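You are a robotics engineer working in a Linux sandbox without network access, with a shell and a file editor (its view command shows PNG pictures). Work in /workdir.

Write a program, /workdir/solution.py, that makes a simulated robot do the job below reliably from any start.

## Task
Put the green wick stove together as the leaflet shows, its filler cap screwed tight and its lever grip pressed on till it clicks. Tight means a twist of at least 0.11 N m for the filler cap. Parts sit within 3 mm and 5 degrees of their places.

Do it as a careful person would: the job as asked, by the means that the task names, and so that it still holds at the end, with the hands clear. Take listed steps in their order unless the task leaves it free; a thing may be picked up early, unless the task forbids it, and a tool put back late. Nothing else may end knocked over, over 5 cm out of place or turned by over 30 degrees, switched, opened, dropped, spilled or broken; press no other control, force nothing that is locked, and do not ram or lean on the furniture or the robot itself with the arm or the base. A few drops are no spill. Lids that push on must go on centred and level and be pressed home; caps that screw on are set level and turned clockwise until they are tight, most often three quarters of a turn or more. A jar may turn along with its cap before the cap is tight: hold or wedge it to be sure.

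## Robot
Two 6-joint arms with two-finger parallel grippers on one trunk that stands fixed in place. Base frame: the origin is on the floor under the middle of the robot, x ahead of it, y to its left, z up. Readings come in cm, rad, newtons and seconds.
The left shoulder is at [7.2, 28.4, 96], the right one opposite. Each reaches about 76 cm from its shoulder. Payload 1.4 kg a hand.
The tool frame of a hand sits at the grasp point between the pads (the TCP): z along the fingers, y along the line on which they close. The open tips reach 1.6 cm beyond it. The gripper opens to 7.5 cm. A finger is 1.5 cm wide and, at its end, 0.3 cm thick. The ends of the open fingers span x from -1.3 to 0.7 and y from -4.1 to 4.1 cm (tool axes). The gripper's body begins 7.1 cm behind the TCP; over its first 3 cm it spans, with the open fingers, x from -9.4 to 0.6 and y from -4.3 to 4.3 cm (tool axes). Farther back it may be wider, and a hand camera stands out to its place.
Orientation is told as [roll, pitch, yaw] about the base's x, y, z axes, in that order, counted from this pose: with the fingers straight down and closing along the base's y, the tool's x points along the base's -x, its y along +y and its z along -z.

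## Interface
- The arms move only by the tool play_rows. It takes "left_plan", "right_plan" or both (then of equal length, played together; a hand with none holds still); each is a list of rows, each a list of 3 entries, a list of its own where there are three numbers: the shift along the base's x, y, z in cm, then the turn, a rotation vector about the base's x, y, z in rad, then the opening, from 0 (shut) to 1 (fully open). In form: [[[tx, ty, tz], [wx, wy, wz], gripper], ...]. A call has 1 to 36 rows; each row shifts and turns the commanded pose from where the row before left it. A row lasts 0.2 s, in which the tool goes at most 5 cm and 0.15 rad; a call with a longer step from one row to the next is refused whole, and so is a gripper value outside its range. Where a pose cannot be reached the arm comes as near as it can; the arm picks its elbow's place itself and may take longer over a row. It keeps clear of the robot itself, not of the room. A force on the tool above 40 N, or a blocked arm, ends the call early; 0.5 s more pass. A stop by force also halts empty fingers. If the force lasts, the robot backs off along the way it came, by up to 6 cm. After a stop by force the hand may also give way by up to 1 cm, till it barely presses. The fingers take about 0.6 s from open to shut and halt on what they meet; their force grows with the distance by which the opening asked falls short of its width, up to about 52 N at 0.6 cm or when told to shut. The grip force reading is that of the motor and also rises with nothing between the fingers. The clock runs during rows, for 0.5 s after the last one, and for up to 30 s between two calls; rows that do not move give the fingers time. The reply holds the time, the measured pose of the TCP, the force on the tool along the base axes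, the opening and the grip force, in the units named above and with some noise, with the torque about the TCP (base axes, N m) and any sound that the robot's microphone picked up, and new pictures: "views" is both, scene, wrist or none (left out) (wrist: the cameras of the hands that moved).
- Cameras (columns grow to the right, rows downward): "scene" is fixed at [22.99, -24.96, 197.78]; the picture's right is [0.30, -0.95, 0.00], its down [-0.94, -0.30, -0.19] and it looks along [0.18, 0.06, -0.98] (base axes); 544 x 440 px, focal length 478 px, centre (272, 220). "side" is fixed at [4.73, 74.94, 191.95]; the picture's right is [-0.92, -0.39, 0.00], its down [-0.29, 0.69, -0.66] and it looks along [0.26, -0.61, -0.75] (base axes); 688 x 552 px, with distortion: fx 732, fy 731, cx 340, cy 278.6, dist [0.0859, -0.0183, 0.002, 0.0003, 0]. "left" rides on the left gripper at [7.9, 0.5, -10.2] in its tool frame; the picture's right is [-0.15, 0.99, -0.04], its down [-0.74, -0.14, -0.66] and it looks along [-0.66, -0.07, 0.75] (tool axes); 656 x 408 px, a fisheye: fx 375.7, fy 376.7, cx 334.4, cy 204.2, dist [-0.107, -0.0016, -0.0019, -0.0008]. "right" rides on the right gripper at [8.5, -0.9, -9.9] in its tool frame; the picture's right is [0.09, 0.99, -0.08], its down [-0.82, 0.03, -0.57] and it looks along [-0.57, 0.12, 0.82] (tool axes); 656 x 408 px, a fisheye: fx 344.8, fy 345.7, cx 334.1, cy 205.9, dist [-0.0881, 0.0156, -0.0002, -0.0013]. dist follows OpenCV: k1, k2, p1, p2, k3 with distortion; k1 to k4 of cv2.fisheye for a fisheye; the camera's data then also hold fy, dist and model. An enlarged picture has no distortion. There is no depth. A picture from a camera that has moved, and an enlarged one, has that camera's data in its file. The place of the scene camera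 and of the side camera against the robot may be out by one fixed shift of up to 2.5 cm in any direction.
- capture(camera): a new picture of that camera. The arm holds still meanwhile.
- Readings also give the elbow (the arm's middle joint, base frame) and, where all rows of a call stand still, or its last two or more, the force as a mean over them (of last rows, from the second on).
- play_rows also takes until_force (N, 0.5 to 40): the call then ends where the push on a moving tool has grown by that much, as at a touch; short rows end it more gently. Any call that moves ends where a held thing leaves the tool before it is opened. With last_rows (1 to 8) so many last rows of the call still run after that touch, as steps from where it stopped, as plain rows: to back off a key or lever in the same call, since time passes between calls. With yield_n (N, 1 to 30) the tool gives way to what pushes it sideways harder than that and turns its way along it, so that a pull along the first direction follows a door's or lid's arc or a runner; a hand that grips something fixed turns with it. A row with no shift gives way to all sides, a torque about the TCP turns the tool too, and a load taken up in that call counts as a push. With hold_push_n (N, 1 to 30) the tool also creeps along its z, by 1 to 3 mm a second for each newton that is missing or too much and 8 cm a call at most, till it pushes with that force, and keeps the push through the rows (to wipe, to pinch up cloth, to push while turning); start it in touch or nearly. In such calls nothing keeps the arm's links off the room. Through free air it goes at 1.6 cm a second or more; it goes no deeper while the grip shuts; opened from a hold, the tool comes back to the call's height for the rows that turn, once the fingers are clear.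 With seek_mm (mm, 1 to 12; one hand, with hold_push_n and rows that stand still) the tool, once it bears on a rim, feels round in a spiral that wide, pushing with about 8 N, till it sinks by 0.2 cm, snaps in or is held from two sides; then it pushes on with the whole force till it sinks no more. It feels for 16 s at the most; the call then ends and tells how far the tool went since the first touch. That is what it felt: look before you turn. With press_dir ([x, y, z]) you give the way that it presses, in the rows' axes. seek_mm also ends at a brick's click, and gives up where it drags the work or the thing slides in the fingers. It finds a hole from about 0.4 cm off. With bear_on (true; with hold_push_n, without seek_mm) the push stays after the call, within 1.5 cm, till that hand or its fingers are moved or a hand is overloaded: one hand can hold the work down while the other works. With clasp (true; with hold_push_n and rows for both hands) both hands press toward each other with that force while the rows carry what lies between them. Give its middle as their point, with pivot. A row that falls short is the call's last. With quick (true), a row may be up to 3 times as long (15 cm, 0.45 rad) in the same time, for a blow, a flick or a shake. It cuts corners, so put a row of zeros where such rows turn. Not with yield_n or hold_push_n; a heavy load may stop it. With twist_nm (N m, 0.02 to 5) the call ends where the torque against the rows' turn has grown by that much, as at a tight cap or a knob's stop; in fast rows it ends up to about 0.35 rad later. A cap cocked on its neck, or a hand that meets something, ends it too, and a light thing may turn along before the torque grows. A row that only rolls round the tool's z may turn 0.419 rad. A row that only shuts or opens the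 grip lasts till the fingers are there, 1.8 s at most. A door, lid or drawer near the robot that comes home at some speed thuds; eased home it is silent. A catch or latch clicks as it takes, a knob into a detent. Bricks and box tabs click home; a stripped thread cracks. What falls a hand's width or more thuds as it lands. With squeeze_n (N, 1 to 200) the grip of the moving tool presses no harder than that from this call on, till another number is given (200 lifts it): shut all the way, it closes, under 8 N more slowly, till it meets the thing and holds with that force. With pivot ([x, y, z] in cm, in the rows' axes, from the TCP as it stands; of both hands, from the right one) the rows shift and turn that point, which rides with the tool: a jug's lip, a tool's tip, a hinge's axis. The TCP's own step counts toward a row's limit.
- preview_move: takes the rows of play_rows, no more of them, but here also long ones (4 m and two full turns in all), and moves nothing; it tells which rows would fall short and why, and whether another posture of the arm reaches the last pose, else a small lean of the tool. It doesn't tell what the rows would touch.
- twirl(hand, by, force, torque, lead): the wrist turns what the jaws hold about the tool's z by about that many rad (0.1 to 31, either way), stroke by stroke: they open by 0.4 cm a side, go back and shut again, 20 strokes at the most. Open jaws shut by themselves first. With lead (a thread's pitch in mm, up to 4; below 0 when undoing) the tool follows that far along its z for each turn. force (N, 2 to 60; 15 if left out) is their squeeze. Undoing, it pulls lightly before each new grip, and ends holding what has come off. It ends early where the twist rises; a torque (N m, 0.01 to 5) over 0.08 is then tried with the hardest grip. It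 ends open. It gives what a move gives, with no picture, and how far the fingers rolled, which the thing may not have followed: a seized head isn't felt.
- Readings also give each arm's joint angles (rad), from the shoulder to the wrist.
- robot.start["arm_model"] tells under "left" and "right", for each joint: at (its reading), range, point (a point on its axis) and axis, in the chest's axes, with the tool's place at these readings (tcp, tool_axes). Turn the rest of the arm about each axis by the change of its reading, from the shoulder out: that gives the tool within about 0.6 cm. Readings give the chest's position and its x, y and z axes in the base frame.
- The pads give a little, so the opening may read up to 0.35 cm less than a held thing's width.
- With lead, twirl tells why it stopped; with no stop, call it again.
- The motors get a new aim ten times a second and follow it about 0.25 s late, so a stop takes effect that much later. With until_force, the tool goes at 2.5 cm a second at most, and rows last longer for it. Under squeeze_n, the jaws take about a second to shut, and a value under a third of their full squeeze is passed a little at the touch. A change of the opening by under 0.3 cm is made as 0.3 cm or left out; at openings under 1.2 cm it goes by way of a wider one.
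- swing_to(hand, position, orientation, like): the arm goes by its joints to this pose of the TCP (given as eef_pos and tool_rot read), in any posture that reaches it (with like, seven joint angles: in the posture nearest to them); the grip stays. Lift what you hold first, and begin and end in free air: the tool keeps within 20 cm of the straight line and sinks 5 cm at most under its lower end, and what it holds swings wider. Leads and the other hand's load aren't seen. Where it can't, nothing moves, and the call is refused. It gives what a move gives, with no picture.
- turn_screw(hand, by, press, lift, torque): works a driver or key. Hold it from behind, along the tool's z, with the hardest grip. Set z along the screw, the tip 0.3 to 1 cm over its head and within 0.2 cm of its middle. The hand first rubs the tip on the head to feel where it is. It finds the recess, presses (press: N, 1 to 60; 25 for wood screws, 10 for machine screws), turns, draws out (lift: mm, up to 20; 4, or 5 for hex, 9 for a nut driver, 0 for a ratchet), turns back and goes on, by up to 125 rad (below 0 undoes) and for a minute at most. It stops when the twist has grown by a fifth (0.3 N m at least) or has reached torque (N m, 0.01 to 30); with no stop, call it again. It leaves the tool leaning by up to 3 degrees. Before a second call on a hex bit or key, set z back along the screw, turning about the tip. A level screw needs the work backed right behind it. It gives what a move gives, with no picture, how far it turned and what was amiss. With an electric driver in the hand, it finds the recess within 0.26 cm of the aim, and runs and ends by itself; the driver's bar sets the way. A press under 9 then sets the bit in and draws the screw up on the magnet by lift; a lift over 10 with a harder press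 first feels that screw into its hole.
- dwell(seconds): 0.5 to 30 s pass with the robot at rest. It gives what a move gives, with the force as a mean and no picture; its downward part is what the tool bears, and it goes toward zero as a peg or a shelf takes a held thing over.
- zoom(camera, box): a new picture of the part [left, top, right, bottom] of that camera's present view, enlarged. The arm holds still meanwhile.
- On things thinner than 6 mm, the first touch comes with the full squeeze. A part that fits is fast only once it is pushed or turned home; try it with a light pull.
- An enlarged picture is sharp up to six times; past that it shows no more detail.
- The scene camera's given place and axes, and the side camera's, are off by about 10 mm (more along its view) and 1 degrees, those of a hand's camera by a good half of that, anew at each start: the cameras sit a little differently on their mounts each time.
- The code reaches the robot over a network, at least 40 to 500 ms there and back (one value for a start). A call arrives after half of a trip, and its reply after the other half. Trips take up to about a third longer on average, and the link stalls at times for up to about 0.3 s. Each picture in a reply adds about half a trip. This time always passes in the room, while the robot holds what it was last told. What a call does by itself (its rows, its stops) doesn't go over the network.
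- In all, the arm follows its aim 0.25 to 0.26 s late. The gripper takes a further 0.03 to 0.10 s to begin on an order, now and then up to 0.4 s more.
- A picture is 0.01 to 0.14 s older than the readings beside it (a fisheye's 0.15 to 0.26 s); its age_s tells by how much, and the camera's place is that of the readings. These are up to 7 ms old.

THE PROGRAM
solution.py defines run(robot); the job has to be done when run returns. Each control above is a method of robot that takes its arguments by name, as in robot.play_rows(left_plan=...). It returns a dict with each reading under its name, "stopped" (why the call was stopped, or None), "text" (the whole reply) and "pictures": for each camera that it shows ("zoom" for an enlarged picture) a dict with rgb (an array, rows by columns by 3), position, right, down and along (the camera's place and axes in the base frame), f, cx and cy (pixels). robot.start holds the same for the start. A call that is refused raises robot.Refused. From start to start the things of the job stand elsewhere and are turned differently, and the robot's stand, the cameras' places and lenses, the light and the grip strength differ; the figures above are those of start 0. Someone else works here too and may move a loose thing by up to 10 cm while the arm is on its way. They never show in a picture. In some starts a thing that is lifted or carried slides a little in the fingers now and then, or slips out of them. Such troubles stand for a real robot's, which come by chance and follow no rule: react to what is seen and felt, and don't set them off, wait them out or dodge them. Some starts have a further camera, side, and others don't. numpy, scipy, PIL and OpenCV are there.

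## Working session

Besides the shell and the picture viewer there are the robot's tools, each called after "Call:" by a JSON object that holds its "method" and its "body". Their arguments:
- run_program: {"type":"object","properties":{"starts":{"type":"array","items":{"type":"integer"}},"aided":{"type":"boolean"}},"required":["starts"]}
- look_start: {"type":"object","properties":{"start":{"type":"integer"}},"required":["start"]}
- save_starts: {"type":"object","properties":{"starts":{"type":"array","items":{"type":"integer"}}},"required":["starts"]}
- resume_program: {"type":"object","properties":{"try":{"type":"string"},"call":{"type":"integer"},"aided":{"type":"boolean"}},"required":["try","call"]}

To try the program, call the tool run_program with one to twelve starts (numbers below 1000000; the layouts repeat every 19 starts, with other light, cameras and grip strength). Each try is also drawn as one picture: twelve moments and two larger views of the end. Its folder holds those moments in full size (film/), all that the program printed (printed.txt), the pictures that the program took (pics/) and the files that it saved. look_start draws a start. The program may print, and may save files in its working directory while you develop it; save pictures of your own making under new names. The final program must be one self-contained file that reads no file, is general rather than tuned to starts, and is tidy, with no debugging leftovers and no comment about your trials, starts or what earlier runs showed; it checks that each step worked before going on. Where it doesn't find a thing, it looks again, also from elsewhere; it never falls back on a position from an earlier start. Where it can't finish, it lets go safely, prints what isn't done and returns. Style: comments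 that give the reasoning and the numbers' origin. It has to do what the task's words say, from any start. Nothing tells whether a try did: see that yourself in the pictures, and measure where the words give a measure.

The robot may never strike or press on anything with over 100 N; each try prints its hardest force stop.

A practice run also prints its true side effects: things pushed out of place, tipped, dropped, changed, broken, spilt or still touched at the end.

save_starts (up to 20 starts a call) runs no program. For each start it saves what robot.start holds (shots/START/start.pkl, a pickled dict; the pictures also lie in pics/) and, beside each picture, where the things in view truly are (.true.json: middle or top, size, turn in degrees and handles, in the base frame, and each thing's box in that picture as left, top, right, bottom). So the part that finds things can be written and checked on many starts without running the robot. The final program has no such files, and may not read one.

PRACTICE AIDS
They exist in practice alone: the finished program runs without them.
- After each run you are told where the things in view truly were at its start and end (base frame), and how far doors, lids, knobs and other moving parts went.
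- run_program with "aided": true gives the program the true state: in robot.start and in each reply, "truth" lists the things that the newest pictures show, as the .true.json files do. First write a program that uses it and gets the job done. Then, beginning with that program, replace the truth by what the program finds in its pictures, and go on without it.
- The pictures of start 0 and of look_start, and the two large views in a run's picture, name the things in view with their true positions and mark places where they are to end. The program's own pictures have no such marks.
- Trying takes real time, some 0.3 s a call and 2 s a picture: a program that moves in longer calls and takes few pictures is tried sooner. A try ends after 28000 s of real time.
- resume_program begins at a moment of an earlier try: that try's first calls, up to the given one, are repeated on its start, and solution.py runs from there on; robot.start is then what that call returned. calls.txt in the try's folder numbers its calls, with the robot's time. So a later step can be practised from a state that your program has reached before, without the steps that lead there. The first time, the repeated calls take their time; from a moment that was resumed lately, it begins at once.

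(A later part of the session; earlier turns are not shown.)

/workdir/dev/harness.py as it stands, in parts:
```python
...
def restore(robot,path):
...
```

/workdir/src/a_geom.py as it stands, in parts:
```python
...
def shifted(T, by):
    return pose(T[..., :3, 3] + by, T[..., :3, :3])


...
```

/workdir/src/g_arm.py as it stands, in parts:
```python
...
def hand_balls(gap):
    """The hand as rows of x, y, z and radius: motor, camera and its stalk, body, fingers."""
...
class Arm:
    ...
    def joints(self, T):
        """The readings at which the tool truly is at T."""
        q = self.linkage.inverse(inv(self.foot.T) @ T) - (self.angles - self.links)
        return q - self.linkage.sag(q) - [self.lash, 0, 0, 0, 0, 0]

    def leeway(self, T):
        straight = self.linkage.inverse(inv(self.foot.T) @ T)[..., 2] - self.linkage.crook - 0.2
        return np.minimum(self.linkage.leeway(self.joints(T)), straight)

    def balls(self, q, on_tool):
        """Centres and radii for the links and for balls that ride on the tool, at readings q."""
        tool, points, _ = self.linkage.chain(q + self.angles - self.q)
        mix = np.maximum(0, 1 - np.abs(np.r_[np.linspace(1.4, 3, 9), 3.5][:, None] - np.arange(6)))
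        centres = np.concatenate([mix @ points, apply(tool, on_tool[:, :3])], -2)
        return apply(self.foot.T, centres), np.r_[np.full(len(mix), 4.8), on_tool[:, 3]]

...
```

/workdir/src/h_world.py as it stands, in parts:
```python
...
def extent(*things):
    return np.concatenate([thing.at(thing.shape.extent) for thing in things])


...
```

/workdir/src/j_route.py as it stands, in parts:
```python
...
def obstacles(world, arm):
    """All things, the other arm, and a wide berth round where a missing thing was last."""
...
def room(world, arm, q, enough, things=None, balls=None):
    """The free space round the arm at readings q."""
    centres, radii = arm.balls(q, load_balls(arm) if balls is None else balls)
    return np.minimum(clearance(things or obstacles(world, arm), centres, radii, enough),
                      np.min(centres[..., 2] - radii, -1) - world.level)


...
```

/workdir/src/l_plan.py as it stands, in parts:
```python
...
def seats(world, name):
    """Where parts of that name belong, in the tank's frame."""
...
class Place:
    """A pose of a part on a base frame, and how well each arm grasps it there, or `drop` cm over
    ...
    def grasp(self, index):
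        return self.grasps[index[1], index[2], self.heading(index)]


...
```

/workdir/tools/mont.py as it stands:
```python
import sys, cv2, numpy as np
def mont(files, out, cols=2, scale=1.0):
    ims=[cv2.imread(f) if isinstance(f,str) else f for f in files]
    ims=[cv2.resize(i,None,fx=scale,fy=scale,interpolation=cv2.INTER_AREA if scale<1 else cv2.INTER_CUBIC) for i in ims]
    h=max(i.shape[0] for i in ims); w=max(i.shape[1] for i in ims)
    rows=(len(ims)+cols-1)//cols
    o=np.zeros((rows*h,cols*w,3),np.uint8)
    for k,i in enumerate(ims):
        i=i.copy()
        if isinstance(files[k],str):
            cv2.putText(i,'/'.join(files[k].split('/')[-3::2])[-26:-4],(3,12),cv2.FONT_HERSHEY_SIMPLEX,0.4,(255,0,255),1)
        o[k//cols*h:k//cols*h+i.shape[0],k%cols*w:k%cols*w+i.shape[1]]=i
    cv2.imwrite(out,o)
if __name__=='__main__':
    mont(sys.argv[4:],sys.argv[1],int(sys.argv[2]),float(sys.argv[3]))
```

```bash
cd /workdir/runs; cut -c1-170 026_start43/log.txt | grep -v "tank True" | head -60; grep -v "True\|settle\|bear" 027_start39/log.txt | cut -c1-200 | head -90
```

```text
0 CHECKPOINT 218 sim 0 real 129
1 ===== stand left q 0.78 pinch 2 tilt -135 [55.46 37.49 74.35] [53.05  9.51 93.8 ] SEAT cpu 1
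1 TROUBLE the left arm has no free way @ carry2:69 carry:21 run:212 approach:152 travel:80 route:75 route:76 gaps [0.96, 6.45]
1 CHECKPOINT t219 sim 0 real 151
7 CHECKPOINT 225 sim 465.6 real 178
8 ===== stand left q 0.77 pinch 2 tilt -135 [  5.76  56.65 101.66] [53.05  9.51 93.8 ] SEAT cpu 22
11  see#2 left stand True sup 0.92 n354 sh0.53 step [0.33 0.04 0.03] [ 0.06 -2.15  2.81] sw -0.029 
12  see#4 right stand True sup 0.92 n439 sh0.46 step [ 0.05  0.04 -0.06] [-0.02  0.09 -0.08] sw -0.005 
13  see#6 scene stand True sup 0.87 n338 sh0.41 step [ 0.01 -0.   -0.01] [ 0.03  0.61 -0.  ] sw 0.008 
13   check 0.24 h 3.33 gap 0.96
14  settle left 0.137 calls 1 F [-1.1  0.7 -2.4] strain [-0.01  0.    0.06]
15  see#8 left stand True sup 0.87 n355 sh0.53 step [-0.01  0.01 -0.  ] [ 0.05 -0.02  0.02] sw -0.023 
16  see#10 right stand True sup 0.91 n471 sh0.50 step [ 0.01  0.02 -0.04] [ 0.04 -0.02 -0.07] sw -0.009 
17  see#12 scene stand True sup 0.89 n342 sh0.41 step [ 0.   -0.   -0.01] [ 0.04  0.52 -0.03] sw 0.009 
17   check 0.00 h 1.70 gap 0.96
21  settle left 0.059 calls 4 F [-1.8  0.6 -3.7] strain [-0.22  0.22  0.42]
23   sink True h 0.20 [ 1.2 -0.2 -2.2]
26  settle left 0.112 calls 3 F [-0.9  0.4 -3.6] strain [-0.01 -0.15 -0.24]
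27  see#14 left stand True sup 0.87 n349 sh0.52 step [-0.04  0.02  0.  ] [ 0.04  0.18 -0.04] sw -0.013 
28  see#16 right stand True sup 0.86 n471 sh0.50 step [-0.    0.01 -0.01] [ 0.06  0.07 -0.14] sw -0.002 
29  see#18 scene stand True sup 0.93 n316 sh0.38 step [-0.01 -0.01 -0.01] [ 0.05  0.61 -0.06] sw 0.003 
29   check 0.00 h 0.10 gap 0.96
32  see#20 left stand True sup 0.85 n341 sh0.52 step [ 0.01 -0.02 -0.01] [-0.   -0.06 -0.17] sw 0.008 
33  see#22 right stand True sup 0.87 n412 sh0.44 step [0.02 0.04 0.05] [ 0.01 -0.01 -0.13] sw -0.012 
34  see#24 scene stand True sup 0.95 n305 sh0.37 step [ 0.   -0.01 -0.01] [0.05 0.31 0.05] sw 0.006 
34 RESULT stand 0.46 [-0.01  0.14  0.04] [-0.01  0.01 -0.17]
40 END sim 517.6 real 222 cpu 25
0 CHECKPOINT 82 sim 0 real 88
1 ===== grip right q 0.44 pinch 0 tilt -90 [ 39.44 -30.95  74.21] [ 24.5  -13.65  74.21] stop cpu 7
5  see left grip None
6  see#3 side grip False sup 0.49 n90 sh0.78 step [ 0.52  2.57 -1.04] [ 0.33 -0.33 -1.25] sw 0.002 
11   hold grip 1.94
16  see#7 side grip False sup 0.40 n50 sh0.47 step [0.55 0.11 0.47] [0.42 0.   0.14] sw 0.010 
17   check 0.12 h 3.48 gap 1.94
21  see#11 side grip False sup 0.39 n36 sh0.33 step [ 2.02 -1.92 -2.25] [-0.59 -0.85  0.2 ] sw -0.004 
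22   check 0.03 h 1.19 gap 1.94
33  see#15 side grip False sup 0.47 n47 sh0.43 step [0.09 0.05 0.09] [0.13 0.01 0.11] sw -0.002 
34   check 0.00 h 0.08 gap 1.94
39  see#19 side grip False sup 0.38 n71 sh0.67 step [-0.45  0.04 -0.41] [0.26 0.01 0.11] sw -0.006 
40 CHECKPOINT 122 sim 253.1 real 150
41 ===== grip left q 0.65 pinch 0 tilt 98 [ 24.49 -13.63  74.17] [35.   33.15 74.16] stop cpu 19
44  see None grip None
45  see#23 side grip False sup 0.49 n53 sh0.50 step [-2.23 -2.94  3.01] [-0.77  1.02  0.41] sw 0.002 
46  see scene grip None
50   hold grip 2.0
56  see#27 side grip False sup 0.48 n46 sh0.42 step [-0.22  0.04 -0.05] [0.12 0.02 0.03] sw -0.008 
57   check 0.08 h 3.49 gap 2.00
62  see#31 side grip False sup 0.37 n87 sh0.80 step [-1.67 -3.11 -0.18] [-0.5   0.24  0.9 ] sw 0.001 
63   check 0.01 h 1.29 gap 2.00
77  see#35 side grip False sup 0.54 n39 sh0.36 step [ 1.08 -2.58 -1.74] [-0.59 -0.51  0.31] sw 0.006 
78   check 0.01 h 0.06 gap 2.00
83  see#39 side grip False sup 0.50 n78 sh0.74 step [0.33 1.93 0.75] [ 0.38  0.09 -0.45] sw 0.005 
84 CHECKPOINT 166 sim 321.5 real 224
85 ===== grip left q 1.02 pinch 0 tilt 60 [34.96 33.15 74.27] [41.59  2.98 80.13] SEAT cpu 31
90  see#43 side grip False sup 0.44 n84 sh0.79 step [ 1.08  1.2  -0.98] [-0.   -0.33 -0.45] sw -0.010 
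95   hold grip 1.94
100  see right tank None
101  see#49 side tank False sup 0.33 n491 sh0.24 step [ 0.03 -0.14  0.13] [-1.11 -0.19  0.3 ] sw 0.006 
101  see#50 side grip False sup 0.46 n68 sh0.54 step [ 0.7  -0.06 -1.52] [ 0.07 -0.24 -0.01] sw -0.010 
102  see scene grip None
102   check 0.17 h 4.01 gap 1.94
106  see right tank None
107  see#57 side tank False sup 0.32 n488 sh0.24 step [ 0.37 -0.08  0.42] [-0.28  0.03  0.13] sw -0.006 
107  see#58 side grip False sup 0.41 n70 sh0.56 step [ 1.38 -0.05 -1.08] [-0.13 -0.55 -0.06] sw 0.009 
108  see scene grip None
108   check 0.01 h 2.03 gap 1.94
123 TEXT play_rows None heard: snap
130  see right tank None
131  see#65 side tank False sup 0.36 n600 sh0.35 step [ 0.2   2.85 -0.87] [ 0.62  0.22 -0.58] sw -0.005 
131  see#66 side grip False sup 0.42 n92 sh0.74 step [-0.56 -2.31  0.29] [-0.51  0.17  0.47] sw 0.003 
132  see scene grip None
132 RESULT grip 0.21 [-0.07 -0.   -0.02] [0.15 0.27 0.  ]
132 CHECKPOINT 214 sim 385.5 real 290
133 ===== cap right q 0.66 pinch 0 tilt -30 [ 22.39 -23.2   73.48] [ 32.19 -10.78  81.03] SEAT cpu 41
137  see left cap None
146   hold cap 2.99
151  see#77 side tank False sup 0.31 n600 sh0.49 step [-0.02  0.06  0.01] [0.27 0.21 0.31] sw 0.001 
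151  see#78 side cap False sup 0.29 n76 sh0.67 step [ 0.16 -0.02  0.12] [ 0.07  0.04 -0.13] sw 0.008 
152   check 0.07 h 3.43 gap 2.99
156  see#84 left cap False sup 0.52 n92 sh0.51 step [ 0.01 -0.03 -0.  ] [-0.55  0.66 -0.02] sw -0.005 
157  see#85 side tank False sup 0.30 n600 sh0.47 step [-0.14 -0.05 -0.19] [-0.35 -0.06 -0.2 ] sw -0.005 
157  see#86 side cap False sup 0.35 n74 sh0.67 step [0.36 0.09 0.32] [0.32 0.65 0.12] sw 0.000 
158   check 0.01 h 1.66 gap 2.99
176 TEXT play_rows None right hand out of reach, approached as far as the arm can: row 1 (row 1: the arm would meet the other arm; short by 0.3 cm and 0.017 rad)
176 CHECKPOINT t258 sim 440.6 real 344
180 TEXT play_rows None right hand out of reach, approached as far as the arm can: row 2 (row 2: the arm would meet the other arm; short by 0.5 cm and 0.0 rad)
183 TEXT play_rows None heard: thud, thud, thud, thud
184 CHECKPOINT 266 sim 465.6 real 382
186  see#89 side tank False sup 0.34 n600 sh0.65 step [ 0.06 -0.24  0.09] [ 0.19 -0.36  3.43] sw -0.020 
187  see#90 scene tank False sup 0.02 n600 sh0.71 step [ 0.12 -0.15  0.  ] [ 0.    0.   -0.96] sw 0.005 
188 SPOT scene tank 0.00 [0. 0. 0.] up 1.0
189 SPOT side tank 0.00 [0. 0. 0.] up 1.0
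190  see#91 side shield False sup 0.38 n304 sh0.87 step [ 1.4  -0.01  1.56] [-0.73 -0.44 -0.23] sw 0.011 
191  see#92 scene shield False sup 0.13 n294 sh0.86 step [ 0.99 -2.27 -0.  ] [ 0.01  0.   -0.08] sw -0.005 
193 SPOT scene shield 0.93 [ 55.87 -39.13  73.51] up 1.0
195  see#94 side wide sleeve False sup 0.38 n305 sh0.87 step [0.11 0.07 0.03] [ 0.14 -0.01  0.37] sw -0.008 
196  see#95 scene wide sleeve False sup 0.10 n296 sh0.87 step [-0.04  0.08 -0.  ] [ 0.   -0.   -0.02] sw -0.006 
198 SPOT scene wide sleeve 0.97 [ 22.42 -37.04  73.51] up 1.0
200  see#97 side long rack False sup 0.35 n234 sh0.68 step [-0.03  0.04 -0.04] [ 0.15 -0.31 -0.3 ] sw 0.007 
201  see#98 scene long rack False sup 0.16 n183 sh0.59 step [2.22 0.42 0.  ] [-0.    0.01 -4.01] sw 0.000 
202 SPOT scene long rack 0.00 [0. 0. 0.] up 1.0
203 SPOT side long rack 0.00 [0. 0. 0.] up 1.0
203 ===== cap right q 0.66 pinch 1 tilt -135 [ -1.07 -54.63  97.73] [ 32.19 -10.78  81.05] SEAT cpu 61
208  see#99 right tank False sup 0.10 n600 sh0.44 step [0.05 0.03 0.  ] [-0.01 -0.05 -0.71] sw 0.007 
208  see#100 right cap False sup 0.28 n97 sh0.70 step [ 1.13 -0.77  0.52] [-2.47 -7.26 -0.54] sw 0.011 
209  see#101 left tank False sup 0.15 n600 sh0.23 step [ 0.84  0.76 -0.04] [0.05 0.01 0.09] sw 0.001 
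209  see#102 left cap False sup 0.43 n104 sh0.58 step [ 0.94 -0.55 -0.37] [ -8.43 -10.13  -1.87] sw 0.013 
210  see#103 side tank False sup 0.37 n600 sh0.45 step [-0.78  0.17 -0.92] [0.11 0.03 2.57] sw -0.008 
210  see#104 side cap False sup 0.46 n76 sh0.66 step [0.43 0.01 0.41] [1.02 1.17 0.09] sw 0.013 
211  see#105 scene tank False sup 0.08 n597 sh0.35 step [ 0.07 -0.03 -0.  ] [0.   0.   0.34] sw 0.001 
211  see#106 scene cap False sup 0.40 n73 sh0.73 step [ 0.88 -0.58 -0.05] [6.47 6.8  0.28] sw -0.002 
211 TROUBLE the tank isn't where it was @ carry2:69 carry:21 run:212 approach:153 check2:79 check:141 look:135 lose:91 gaps [3.54, 2.96]
211 CHECKPOINT t293 sim 510.0 real 477
216 TEXT play_rows stopped in row 8 (right hand): the held thing left the tool; the commanded pose is now the measured one stopped in row 8 (right hand): the held thing left the tool; the commanded po
229 SPOT scene tank 0.00 [0. 0. 0.] up 1.0
238 SPOT side tank 0.00 [0. 0. 0.] up 1.0
240 SPOT left tank 0.00 [0. 0. 0.] up 1.0
```

```bash
cd /workdir && cat > dev/t2.py <<'E'
from harness import *
from n_job import *
class R: pass
w=restore(R(),'runs/027_start39/ck_t258.pkl')
L,Rr=w.arms
c1,r1=L.balls(L.q,hand_balls(round(L.gap,1))); c2,r2=Rr.balls(Rr.q,hand_balls(3.0))
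D=cdist(c1,c2)-r1[:,None]-r2; i,j=np.unravel_index(D.argmin(),D.shape); print(D.min(),i,j,c1[i],c2[j],r1[i],r2[j]); print(L.T[:3,3],Rr.T[:3,3], L.q,Rr.q)
w=restore(R(),'runs/026_start43/ck_t219.pkl'); L,Rr=w.arms
print([ (getattr(t,'name','balls'),round(float(room(w,L,L.q[None],5,[t])[0]),2)) for t in obstacles(w,L)])
P=Place(w,L.held,w.tank.frame,seats(w,'stand')[0]); g=P.grasp((0,-1,0,0)); q=L.joints(shifted(P.T@g,3.6*UP))
print([ (getattr(t,'name','balls'),round(float(room(w,L,q[None],5,[t])[0]),2)) for t in obstacles(w,L)], L.linkage.leeway(q),L.linkage.leeway(L.q), Rr.T[:3,3], L.q, q)
print(extent(L.held)[:,2].min()-w.level, L.held.T[:3,2])
E
python dev/t2.py; python tools/mont.py /tmp/m.jpg 3 0.6 runs/027_start39/s0082.jpg runs/027_start39/s0084.jpg runs/027_start39/s0088.jpg runs/026_start43/s0020.jpg runs/026_start43/s0022.jpg runs/026_start43/s0024.jpg
```

```text
2.567840779164608 91 8 [ 38.29   9.33 104.41] [ 31.94   3.85 102.92] 1.1500000000000001 4.8
[43.46 11.74 95.97] [ 32.09 -10.24  83.72] [-0.4   0.46  1.35  1.13  0.5   1.53] [ 0.88  0.79  1.5   1.27  0.4  -0.83]
[('trunk', 0.18), ('tank', 0.18), ('ring', 0.18), ('shield', 0.18), ('wide sleeve', 0.18), ('leaflet', 0.18), ('narrow sleeve', 0.18), ('long rack', 0.18), ('wick', 0.18), ('wick', 0.18), ('wick', 0.18), ('wick', 0.18), ('wick', 0.18), ('wick', 0.18), ('wick', 0.18), ('wick', 0.18), ('short rack', 0.18), ('post', 0.18), ('post', 0.18), ('post', 0.18), ('spreader', 0.18), ('grip', 0.18), ('cap', 0.18), ('balls', 0.18)]
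[('trunk', 5.0), ('tank', 5.0), ('ring', 2.41), ('shield', 5.0), ('wide sleeve', 5.0), ('leaflet', 5.0), ('narrow sleeve', 5.0), ('long rack', 5.0), ('wick', 5.0), ('wick', 5.0), ('wick', 5.0), ('wick', 5.0), ('wick', 5.0), ('wick', 5.0), ('wick', 5.0), ('wick', 5.0), ('short rack', 5.0), ('post', 3.93), ('post', 3.97), ('post', 3.98), ('spreader', 5.0), ('grip', 5.0), ('cap', 5.0), ('balls', 5.0)] 0.5861188406073503 1.1049581192443203 [ 45.48  -3.88 107.45] [ 0.3   0.86  1.55  0.25 -0.02  0.06] [-0.31  0.54  1.14  0.95 -0.2  -0.31]
0.17642622672724428 [0.05 0.01 1.  ]
```

View /tmp/m.jpg

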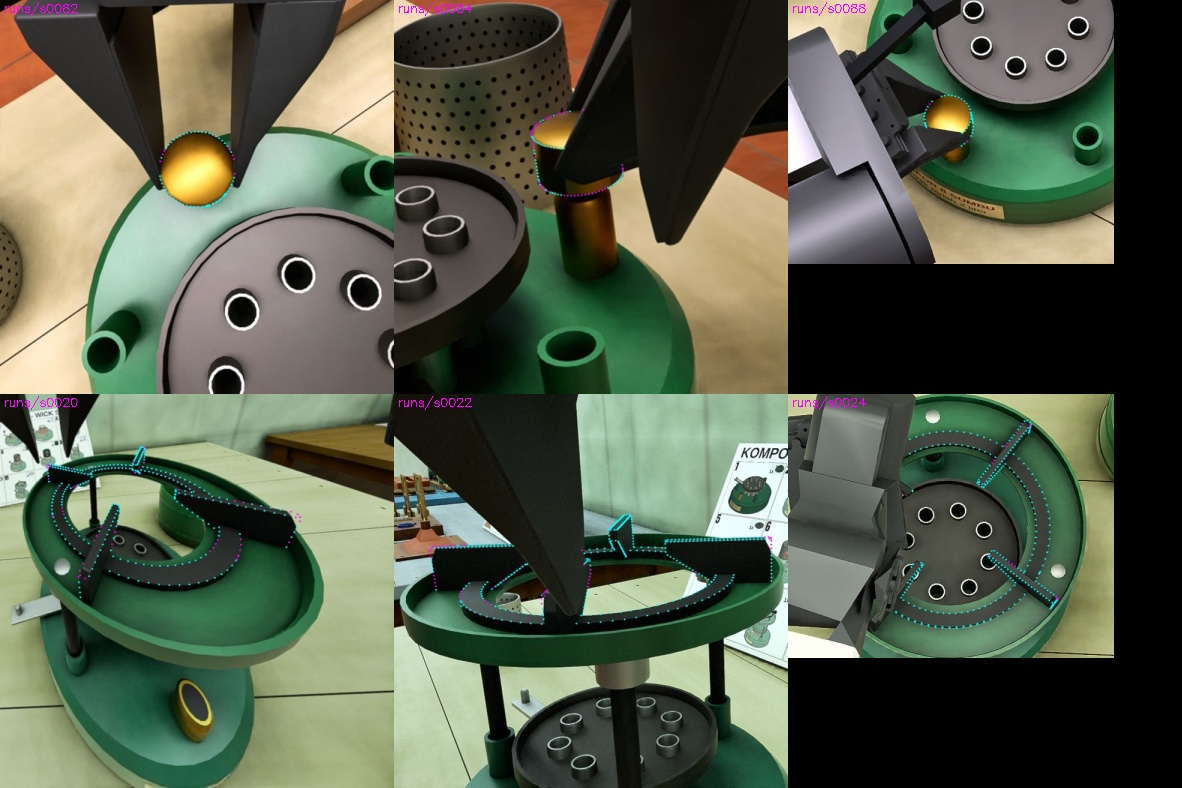

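```bash
cd /workdir && wc -l src/* && ls runs | tail -30
```

```text
      8 src/HEAD.txt
      0 src/__pycache__
    108 src/a_geom.py
    234 src/b_shape.py
     79 src/c_belief.py
    173 src/d_view.py
     90 src/e_kin.py
     83 src/f_parts.py
    179 src/g_arm.py
    207 src/h_world.py
    142 src/i_hunt.py
    149 src/j_route.py
    170 src/k_survey.py
    230 src/l_plan.py
    278 src/m_handle.py
    113 src/n_job.py
   2243 totalwc: src/__pycache__: Is a directory
```

```bash
cd /workdir && cat src/HEAD.txt src/m_handle.py
```

```text
"""Puts the wick stove together.

Every part has a measured shape, whose edges are fitted to enlarged pictures. One Kalman filter
takes in all fits and so knows the parts' poses as well as the errors of the cameras and arms.
For each step a grasp is chosen that serves both where the part is and where it belongs, if need
be by way of a stop on the table. One arm carries, the other watches from the side, and the part
is looked at before it is taken, before it goes in, before it is let go and after.
"""
from l_plan import *

# ---------------------------------------------------------------------------
# Taking a part and setting it down
# ---------------------------------------------------------------------------

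HANGING = spread([0.3, 0.3, 0.7], 0.04)  # what lifting a tight rod may do to its rack


def respun(name, T, like):
    """The pose T of a part, turned within its symmetry so as to be nearest to another pose."""
    spin = yaw_of(inv(T) @ like)
    if name in SYMMETRY:
        spin -= wrap(spin, 2 * np.pi / SYMMETRY[name])
    return T @ upright((0, 0, 0), spin)


def misfit(part, T):
    """How far a part is from a pose, as a share of the 3 mm and 5 degrees that the task allows.
    Heights count for less: a part that is down is down, and it's the shapes that are off."""
    aim = part.placed(respun(part.name, T, part.T))
    return max(norm((part.middle - aim.middle) * [1, 1, 0.6]) / 0.3,
               norm(between(aim.T, part.T)[3:]) / (5 * DEG))


def in_hand(arm, size):
    """How a held part may have slid and turned between the pads, which fix it across them."""
    return spread(size * np.array([0.4, 0.1, 0.4]), size * np.array([0.05, 0.12, 0.05]),
                  PINCH - arm.held.frame.local[:3, 3])


def holds(arm, part):
    """The jaws read about 1 mm under a part's width, and up to 3.5 mm."""
    return arm.gap > 0.12 and abs(arm.gap + 0.1 - PINCHES[part.name][1] * part.scale) < 0.4


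def take_hold(arm, part, tool):
    arm.settle(tool, 0.08, PINCH, tries=6)
    arm.droop, held = arm.lead, inv(arm.T) @ part.T
    arm.set_gap(0)
    if not holds(arm, part):
        arm.set_gap(0)  # the gripper is late at times
    if not holds(arm, part):
        raise Trouble(f"the jaws missed the {part.name}")
    arm.held = part
    part.frame.put(arm, arm.T @ held, NO_SLACK)
    part.frame.loosen(spread([0.08, 0.15, 0.08], 0.03, PINCH - held[:3, 3]))


def draw_out(world, arm, rack):
    """Lift a rod out of its rack. A post may sit so tight that the rack comes along: then it is
    held just clear of the table, until the rack has slid off it by its own weight."""
    rod, start = arm.held, arm.T
    rise = 0.9 if rod.name == "post" else HOLE_DEPTH + 2
    try:
        for _ in range(45):  # that takes about 15 minutes
            tool = shifted(start, (arm.T[2, 3] - start[2, 3] + rise) * UP)
            arm.slide(tool, 1.0)
            if rod.name == "post" and tool[2, 3] - arm.T[2, 3] > 0.3:
                arm.slide(tool, 1.0)
            if not world.look({rack: HANGING, rod: in_hand(arm, 0.5)})[0] and rod.name == "post":
                raise Trouble("it can't be seen whether the post has come out of its rack")
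            hang = extent(rack)[:, 2].min() - world.level
            if rack.own(rod.T[:3, 3])[2] > 5.7:
                return
            for _ in range(2 * int(hang > 0.3)):
                world.call("dwell", seconds=30)
            rise = max(0.9 - hang, 0) if hang > 0.15 else 1.5
        raise Trouble("the post doesn't come out of its rack")
    except Trouble:
        if holds(arm, rod) and rack.own(rod.T[:3, 3])[2] < 4.5:
            arm.slide(start, 0.7)
            let_go(world, arm, rack.frame, rod.T, 2.5)
        raise


def let_go(world, arm, base, T, gap):
    part, arm.held = arm.held, None
    part.frame.put(base, T, spread([0.08, 0.08, 0.12], 0.012))
    arm.set_gap(gap)
    return part


def pick(world, move):
    arm, part, source = move.arm, move.part, move.source
    grasp, planned, rack = source.grasp(move.index), part.T, world.owner(source.base)
    arm.opening = source.gap
    travel(world, arm, shifted(planned @ grasp, 4.5 * UP))
    slacks = {rack: NUDGED, part: IN_RACK} if rack else {part: NUDGED}
    if world.look(slacks)[0] is False:
        world.lose(rack or part)
    tool = respun(part.name, part.T, planned) @ grasp
    if norm(between(planned @ grasp, tool)[:3]) > 1.2:
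        raise Trouble(f"the {part.name} has moved")
    tips = hand_balls(source.gap)
    lowest = np.min(apply(tool, tips[:, :3])[:, 2] - tips[:, 3])
    tool = shifted(tool, max(world.level + 0.1 - lowest, 0) * UP)
    arm.settle(shifted(tool, 2.8 * UP), 0.2, PINCH)
    arm.slide(shifted(tool, 0.4 * UP), 1.0)
    take_hold(arm, part, tool)
    if rack and rack is not world.tank:
        draw_out(world, arm, rack)
    else:
        arm.slide(shifted(arm.T, (source.depth + 2) * UP))


class Delivery:
    """Bringing a held part down on a place."""

    def __init__(self, world, arm, target):
        self.world, self.arm, self.part, self.target = world, arm, arm.held, target
        self.base, self.index = world.owner(target.base), (world.arms.index(arm), *AS_HELD)
        self.grasp, self.aside = None, np.zeros(3)

    def tool(self, height):
        """The tool's pose that has the part so high over its place."""
        held, T = self.part.frame.local, self.target.T
        T = respun(self.part.name, T, T @ self.grasp @ held)
        return shifted(T, self.aside + height * UP) @ inv(held)

    @property
    def height(self):
        return self.part.T[2, 3] - self.target.T[2, 3]

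    @property
    def foot(self):
        return self.part.frame.local[:3, 3]

    def look(self, slack):
        """Look at the part and at what it goes on; whether the part is where it should be."""
        part, base = self.part, self.base
        points = np.r_[extent(part), self.target.T[:3, 3] + circle(6, 8, min(self.target.depth, 9))]
        verdicts = self.world.look({base: NUDGED, part: slack} if base else {part: slack}, points)
        if base and verdicts[0] is False:
            self.world.lose(base)
        return verdicts[-1] is not False

    def check(self):
        """Look how the part is held now, as it may slide; gives how far that moved the aim."""
        before = self.tool(0)
        if not (self.look(in_hand(self.arm, 1)) or self.look(in_hand(self.arm, 3))):
            raise Trouble(f"it can't be seen how the {self.part.name} sits in the hand")
        return norm(between(before, self.tool(0)) * [1, 1, 1, 4, 4, 4])

    def approach(self):
        for _ in range(4):
            old = self.target
            self.target = Place(self.world, self.part, old.base, old.local, old.drop)
            if self.target.serves[self.index] <= 0:
                break
            self.grasp = self.target.grasp(self.index)
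            travel(self.world, self.arm, self.tool(self.target.depth + 2.5))
            if self.check() < 1.0:
                return
        raise Trouble(f"the {self.part.name} can't be set down as it is held")

    def align(self, height):
        for _ in range(3):
            self.arm.settle(self.tool(height + 0.8), 0.15, self.foot)
            if self.check() < 0.3:
                break
        self.arm.settle(self.tool(height + 0.35), 0.05, self.foot)
        self.arm.droop = self.arm.lead

    def sink(self, start, end):
        """Lower the part, the first bit by itself; False if something stops it. Friction makes
        the arm lag by up to 0.6 cm, so twice that much strain means a touch (of some 5 N)."""
        for height in np.linspace(max(start - 0.6, end), end, int((start - end) / 2.5) + 2):
            self.arm.slide(self.tool(height), 0.7)
            while self.height > height + 0.3:
                if self.arm.strain[2] < -1.3:
                    self.arm.relax()
                    return False
                self.arm.slide(self.tool(height), 0.7)
        return True

    def lower(self, end):
        """Down to that height, with a look and a fresh aim before each narrow passage. The two
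        big sleeves have theirs on the burner plate."""
        gates = [self.target.depth] + [0.8] * int(self.target.depth > 9.5 * self.part.scale)
        for gate, stop in zip(gates, [gate + 1.0 for gate in gates[1:]] + [end]):
            for turn in range(5):
                self.aside = polar(0.15 * (turn > 1), 2.1 * turn)  # feel round if it doesn't go in
                self.align(gate)
                if self.sink(gate, stop):
                    break
            else:
                raise Trouble(f"the {self.part.name} doesn't go in")

    def fit(self):
        """Bring the part home and see that it is there before it is let go."""
        end = self.target.drop + (0.3 if self.part.name == "wick" else 0.1)
        for turn in range(3):
            self.lower(end)
            self.arm.settle(self.tool(end), 0.06, self.foot, tries=3)
            self.check()
            if misfit(self.part, shifted(self.target.T, end * UP)) < 0.7 + 0.3 * turn:
                return
            self.arm.slide(self.tool(self.target.depth + 0.8))
        raise Trouble(f"the {self.part.name} doesn't sit right")

    def release(self):
        part, target = self.part, self.target
        rest = respun(part.name, target.T, part.T)
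        rest[:2, 3] = part.T[:2, 3]
        let_go(self.world, self.arm, target.base, rest, target.gap)
        self.arm.slide(shifted(self.arm.T, 4.5 * UP))
        if not self.look(spread([0.4, 0.4, 0.3], 0.05)):
            self.world.lose(part)

    def run(self):
        self.approach()
        self.fit()
        self.release()
        if self.target.is_seat:
            self.part.seat = self.target.local


class Pressing(Delivery):
    """The grip slides down its pin freely until it is 3 mm from home."""

    def fit(self):
        arm, sounds = self.arm, self.world.sounds
        sounds.clear()
        self.lower(0.5)
        # The pin is outside the tank's foot. A push that leans inward doesn't tip the tank.
        way = -UP - 0.1 * self.base.T[:3, 0]
        for force in range(3, 36, 3):  # push fits take up to about 25 N
            arm.bear(self.tool(self.height), force * way, self.foot, rest=2)
            clicked = any("snap" in sound or "click" in sound for sound in sounds)
            if clicked:
                break
        for share in (0.6, 0.3, 0):
            arm.bear(self.tool(self.height), share * force * way, self.foot)
        if not clicked:
            raise Trouble("the grip doesn't click")


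class Screwing(Delivery):
    """The cap takes nearly three turns. The neck is mostly too far for a hand that points
    straight down, so the tilted hand is led round it, stroke by stroke."""

    TIGHT = 0.25  # N m over the free run: twice what is asked, and 8 times the reading's noise
    PUSH = 4.0  # N: makes the thread catch, and keeps the tank from turning along

    def headings(self, heading, step):
        """The headings that the hand can go through from this one on, that way round."""
        free = self.target.free[self.index[:3]]
        onward = (heading + step * np.arange(1, 20)) % len(YAWS)
        return list(itertools.takewhile(lambda next_: free[next_] > 0.6 * free.max(), onward))

    def regrip(self, heading):
        """Let go, swing back and take hold again, at the height that the cap has come to."""
        arm, cap, target = self.arm, self.part, self.target
        arm.bear(self.tool(self.height), 0 * UP, self.foot)
        rest = shifted(target.T, max(self.height, 0) * UP)
        let_go(self.world, arm, target.base, rest, target.gap)
        back = [heading] + self.headings(heading, 1)
        arm.follow(arm.joints(rest @ target.grasps[-1, 0, back]), 4.0)
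        if not self.look(spread([0.15, 0.15, 0.3], 0.04)):
            self.world.lose(cap)
        self.grasp = target.grasps[-1, 0, back[-1]]
        take_hold(arm, cap, shifted(target.T, self.height * UP) @ self.grasp)
        return back[-1]

    def fit(self):
        arm, heading, twists = self.arm, self.target.heading(self.index), []
        self.lower(self.target.depth)
        while len(twists) < 6 * len(YAWS):
            stroke = self.headings(heading, -1)
            for heading in stroke or [heading]:
                self.grasp = self.target.grasps[-1, 0, heading]
                arm.bear(self.tool(self.height), -self.PUSH * UP, self.foot)
                twists.append(arm.moment[2])
                if twists[-1] - np.median(twists) > self.TIGHT and self.height < 0.35:
                    return arm.bear(self.tool(self.height), 0 * UP, self.foot)
            heading = self.regrip(heading)
        raise Trouble("the cap doesn't get tight")
```

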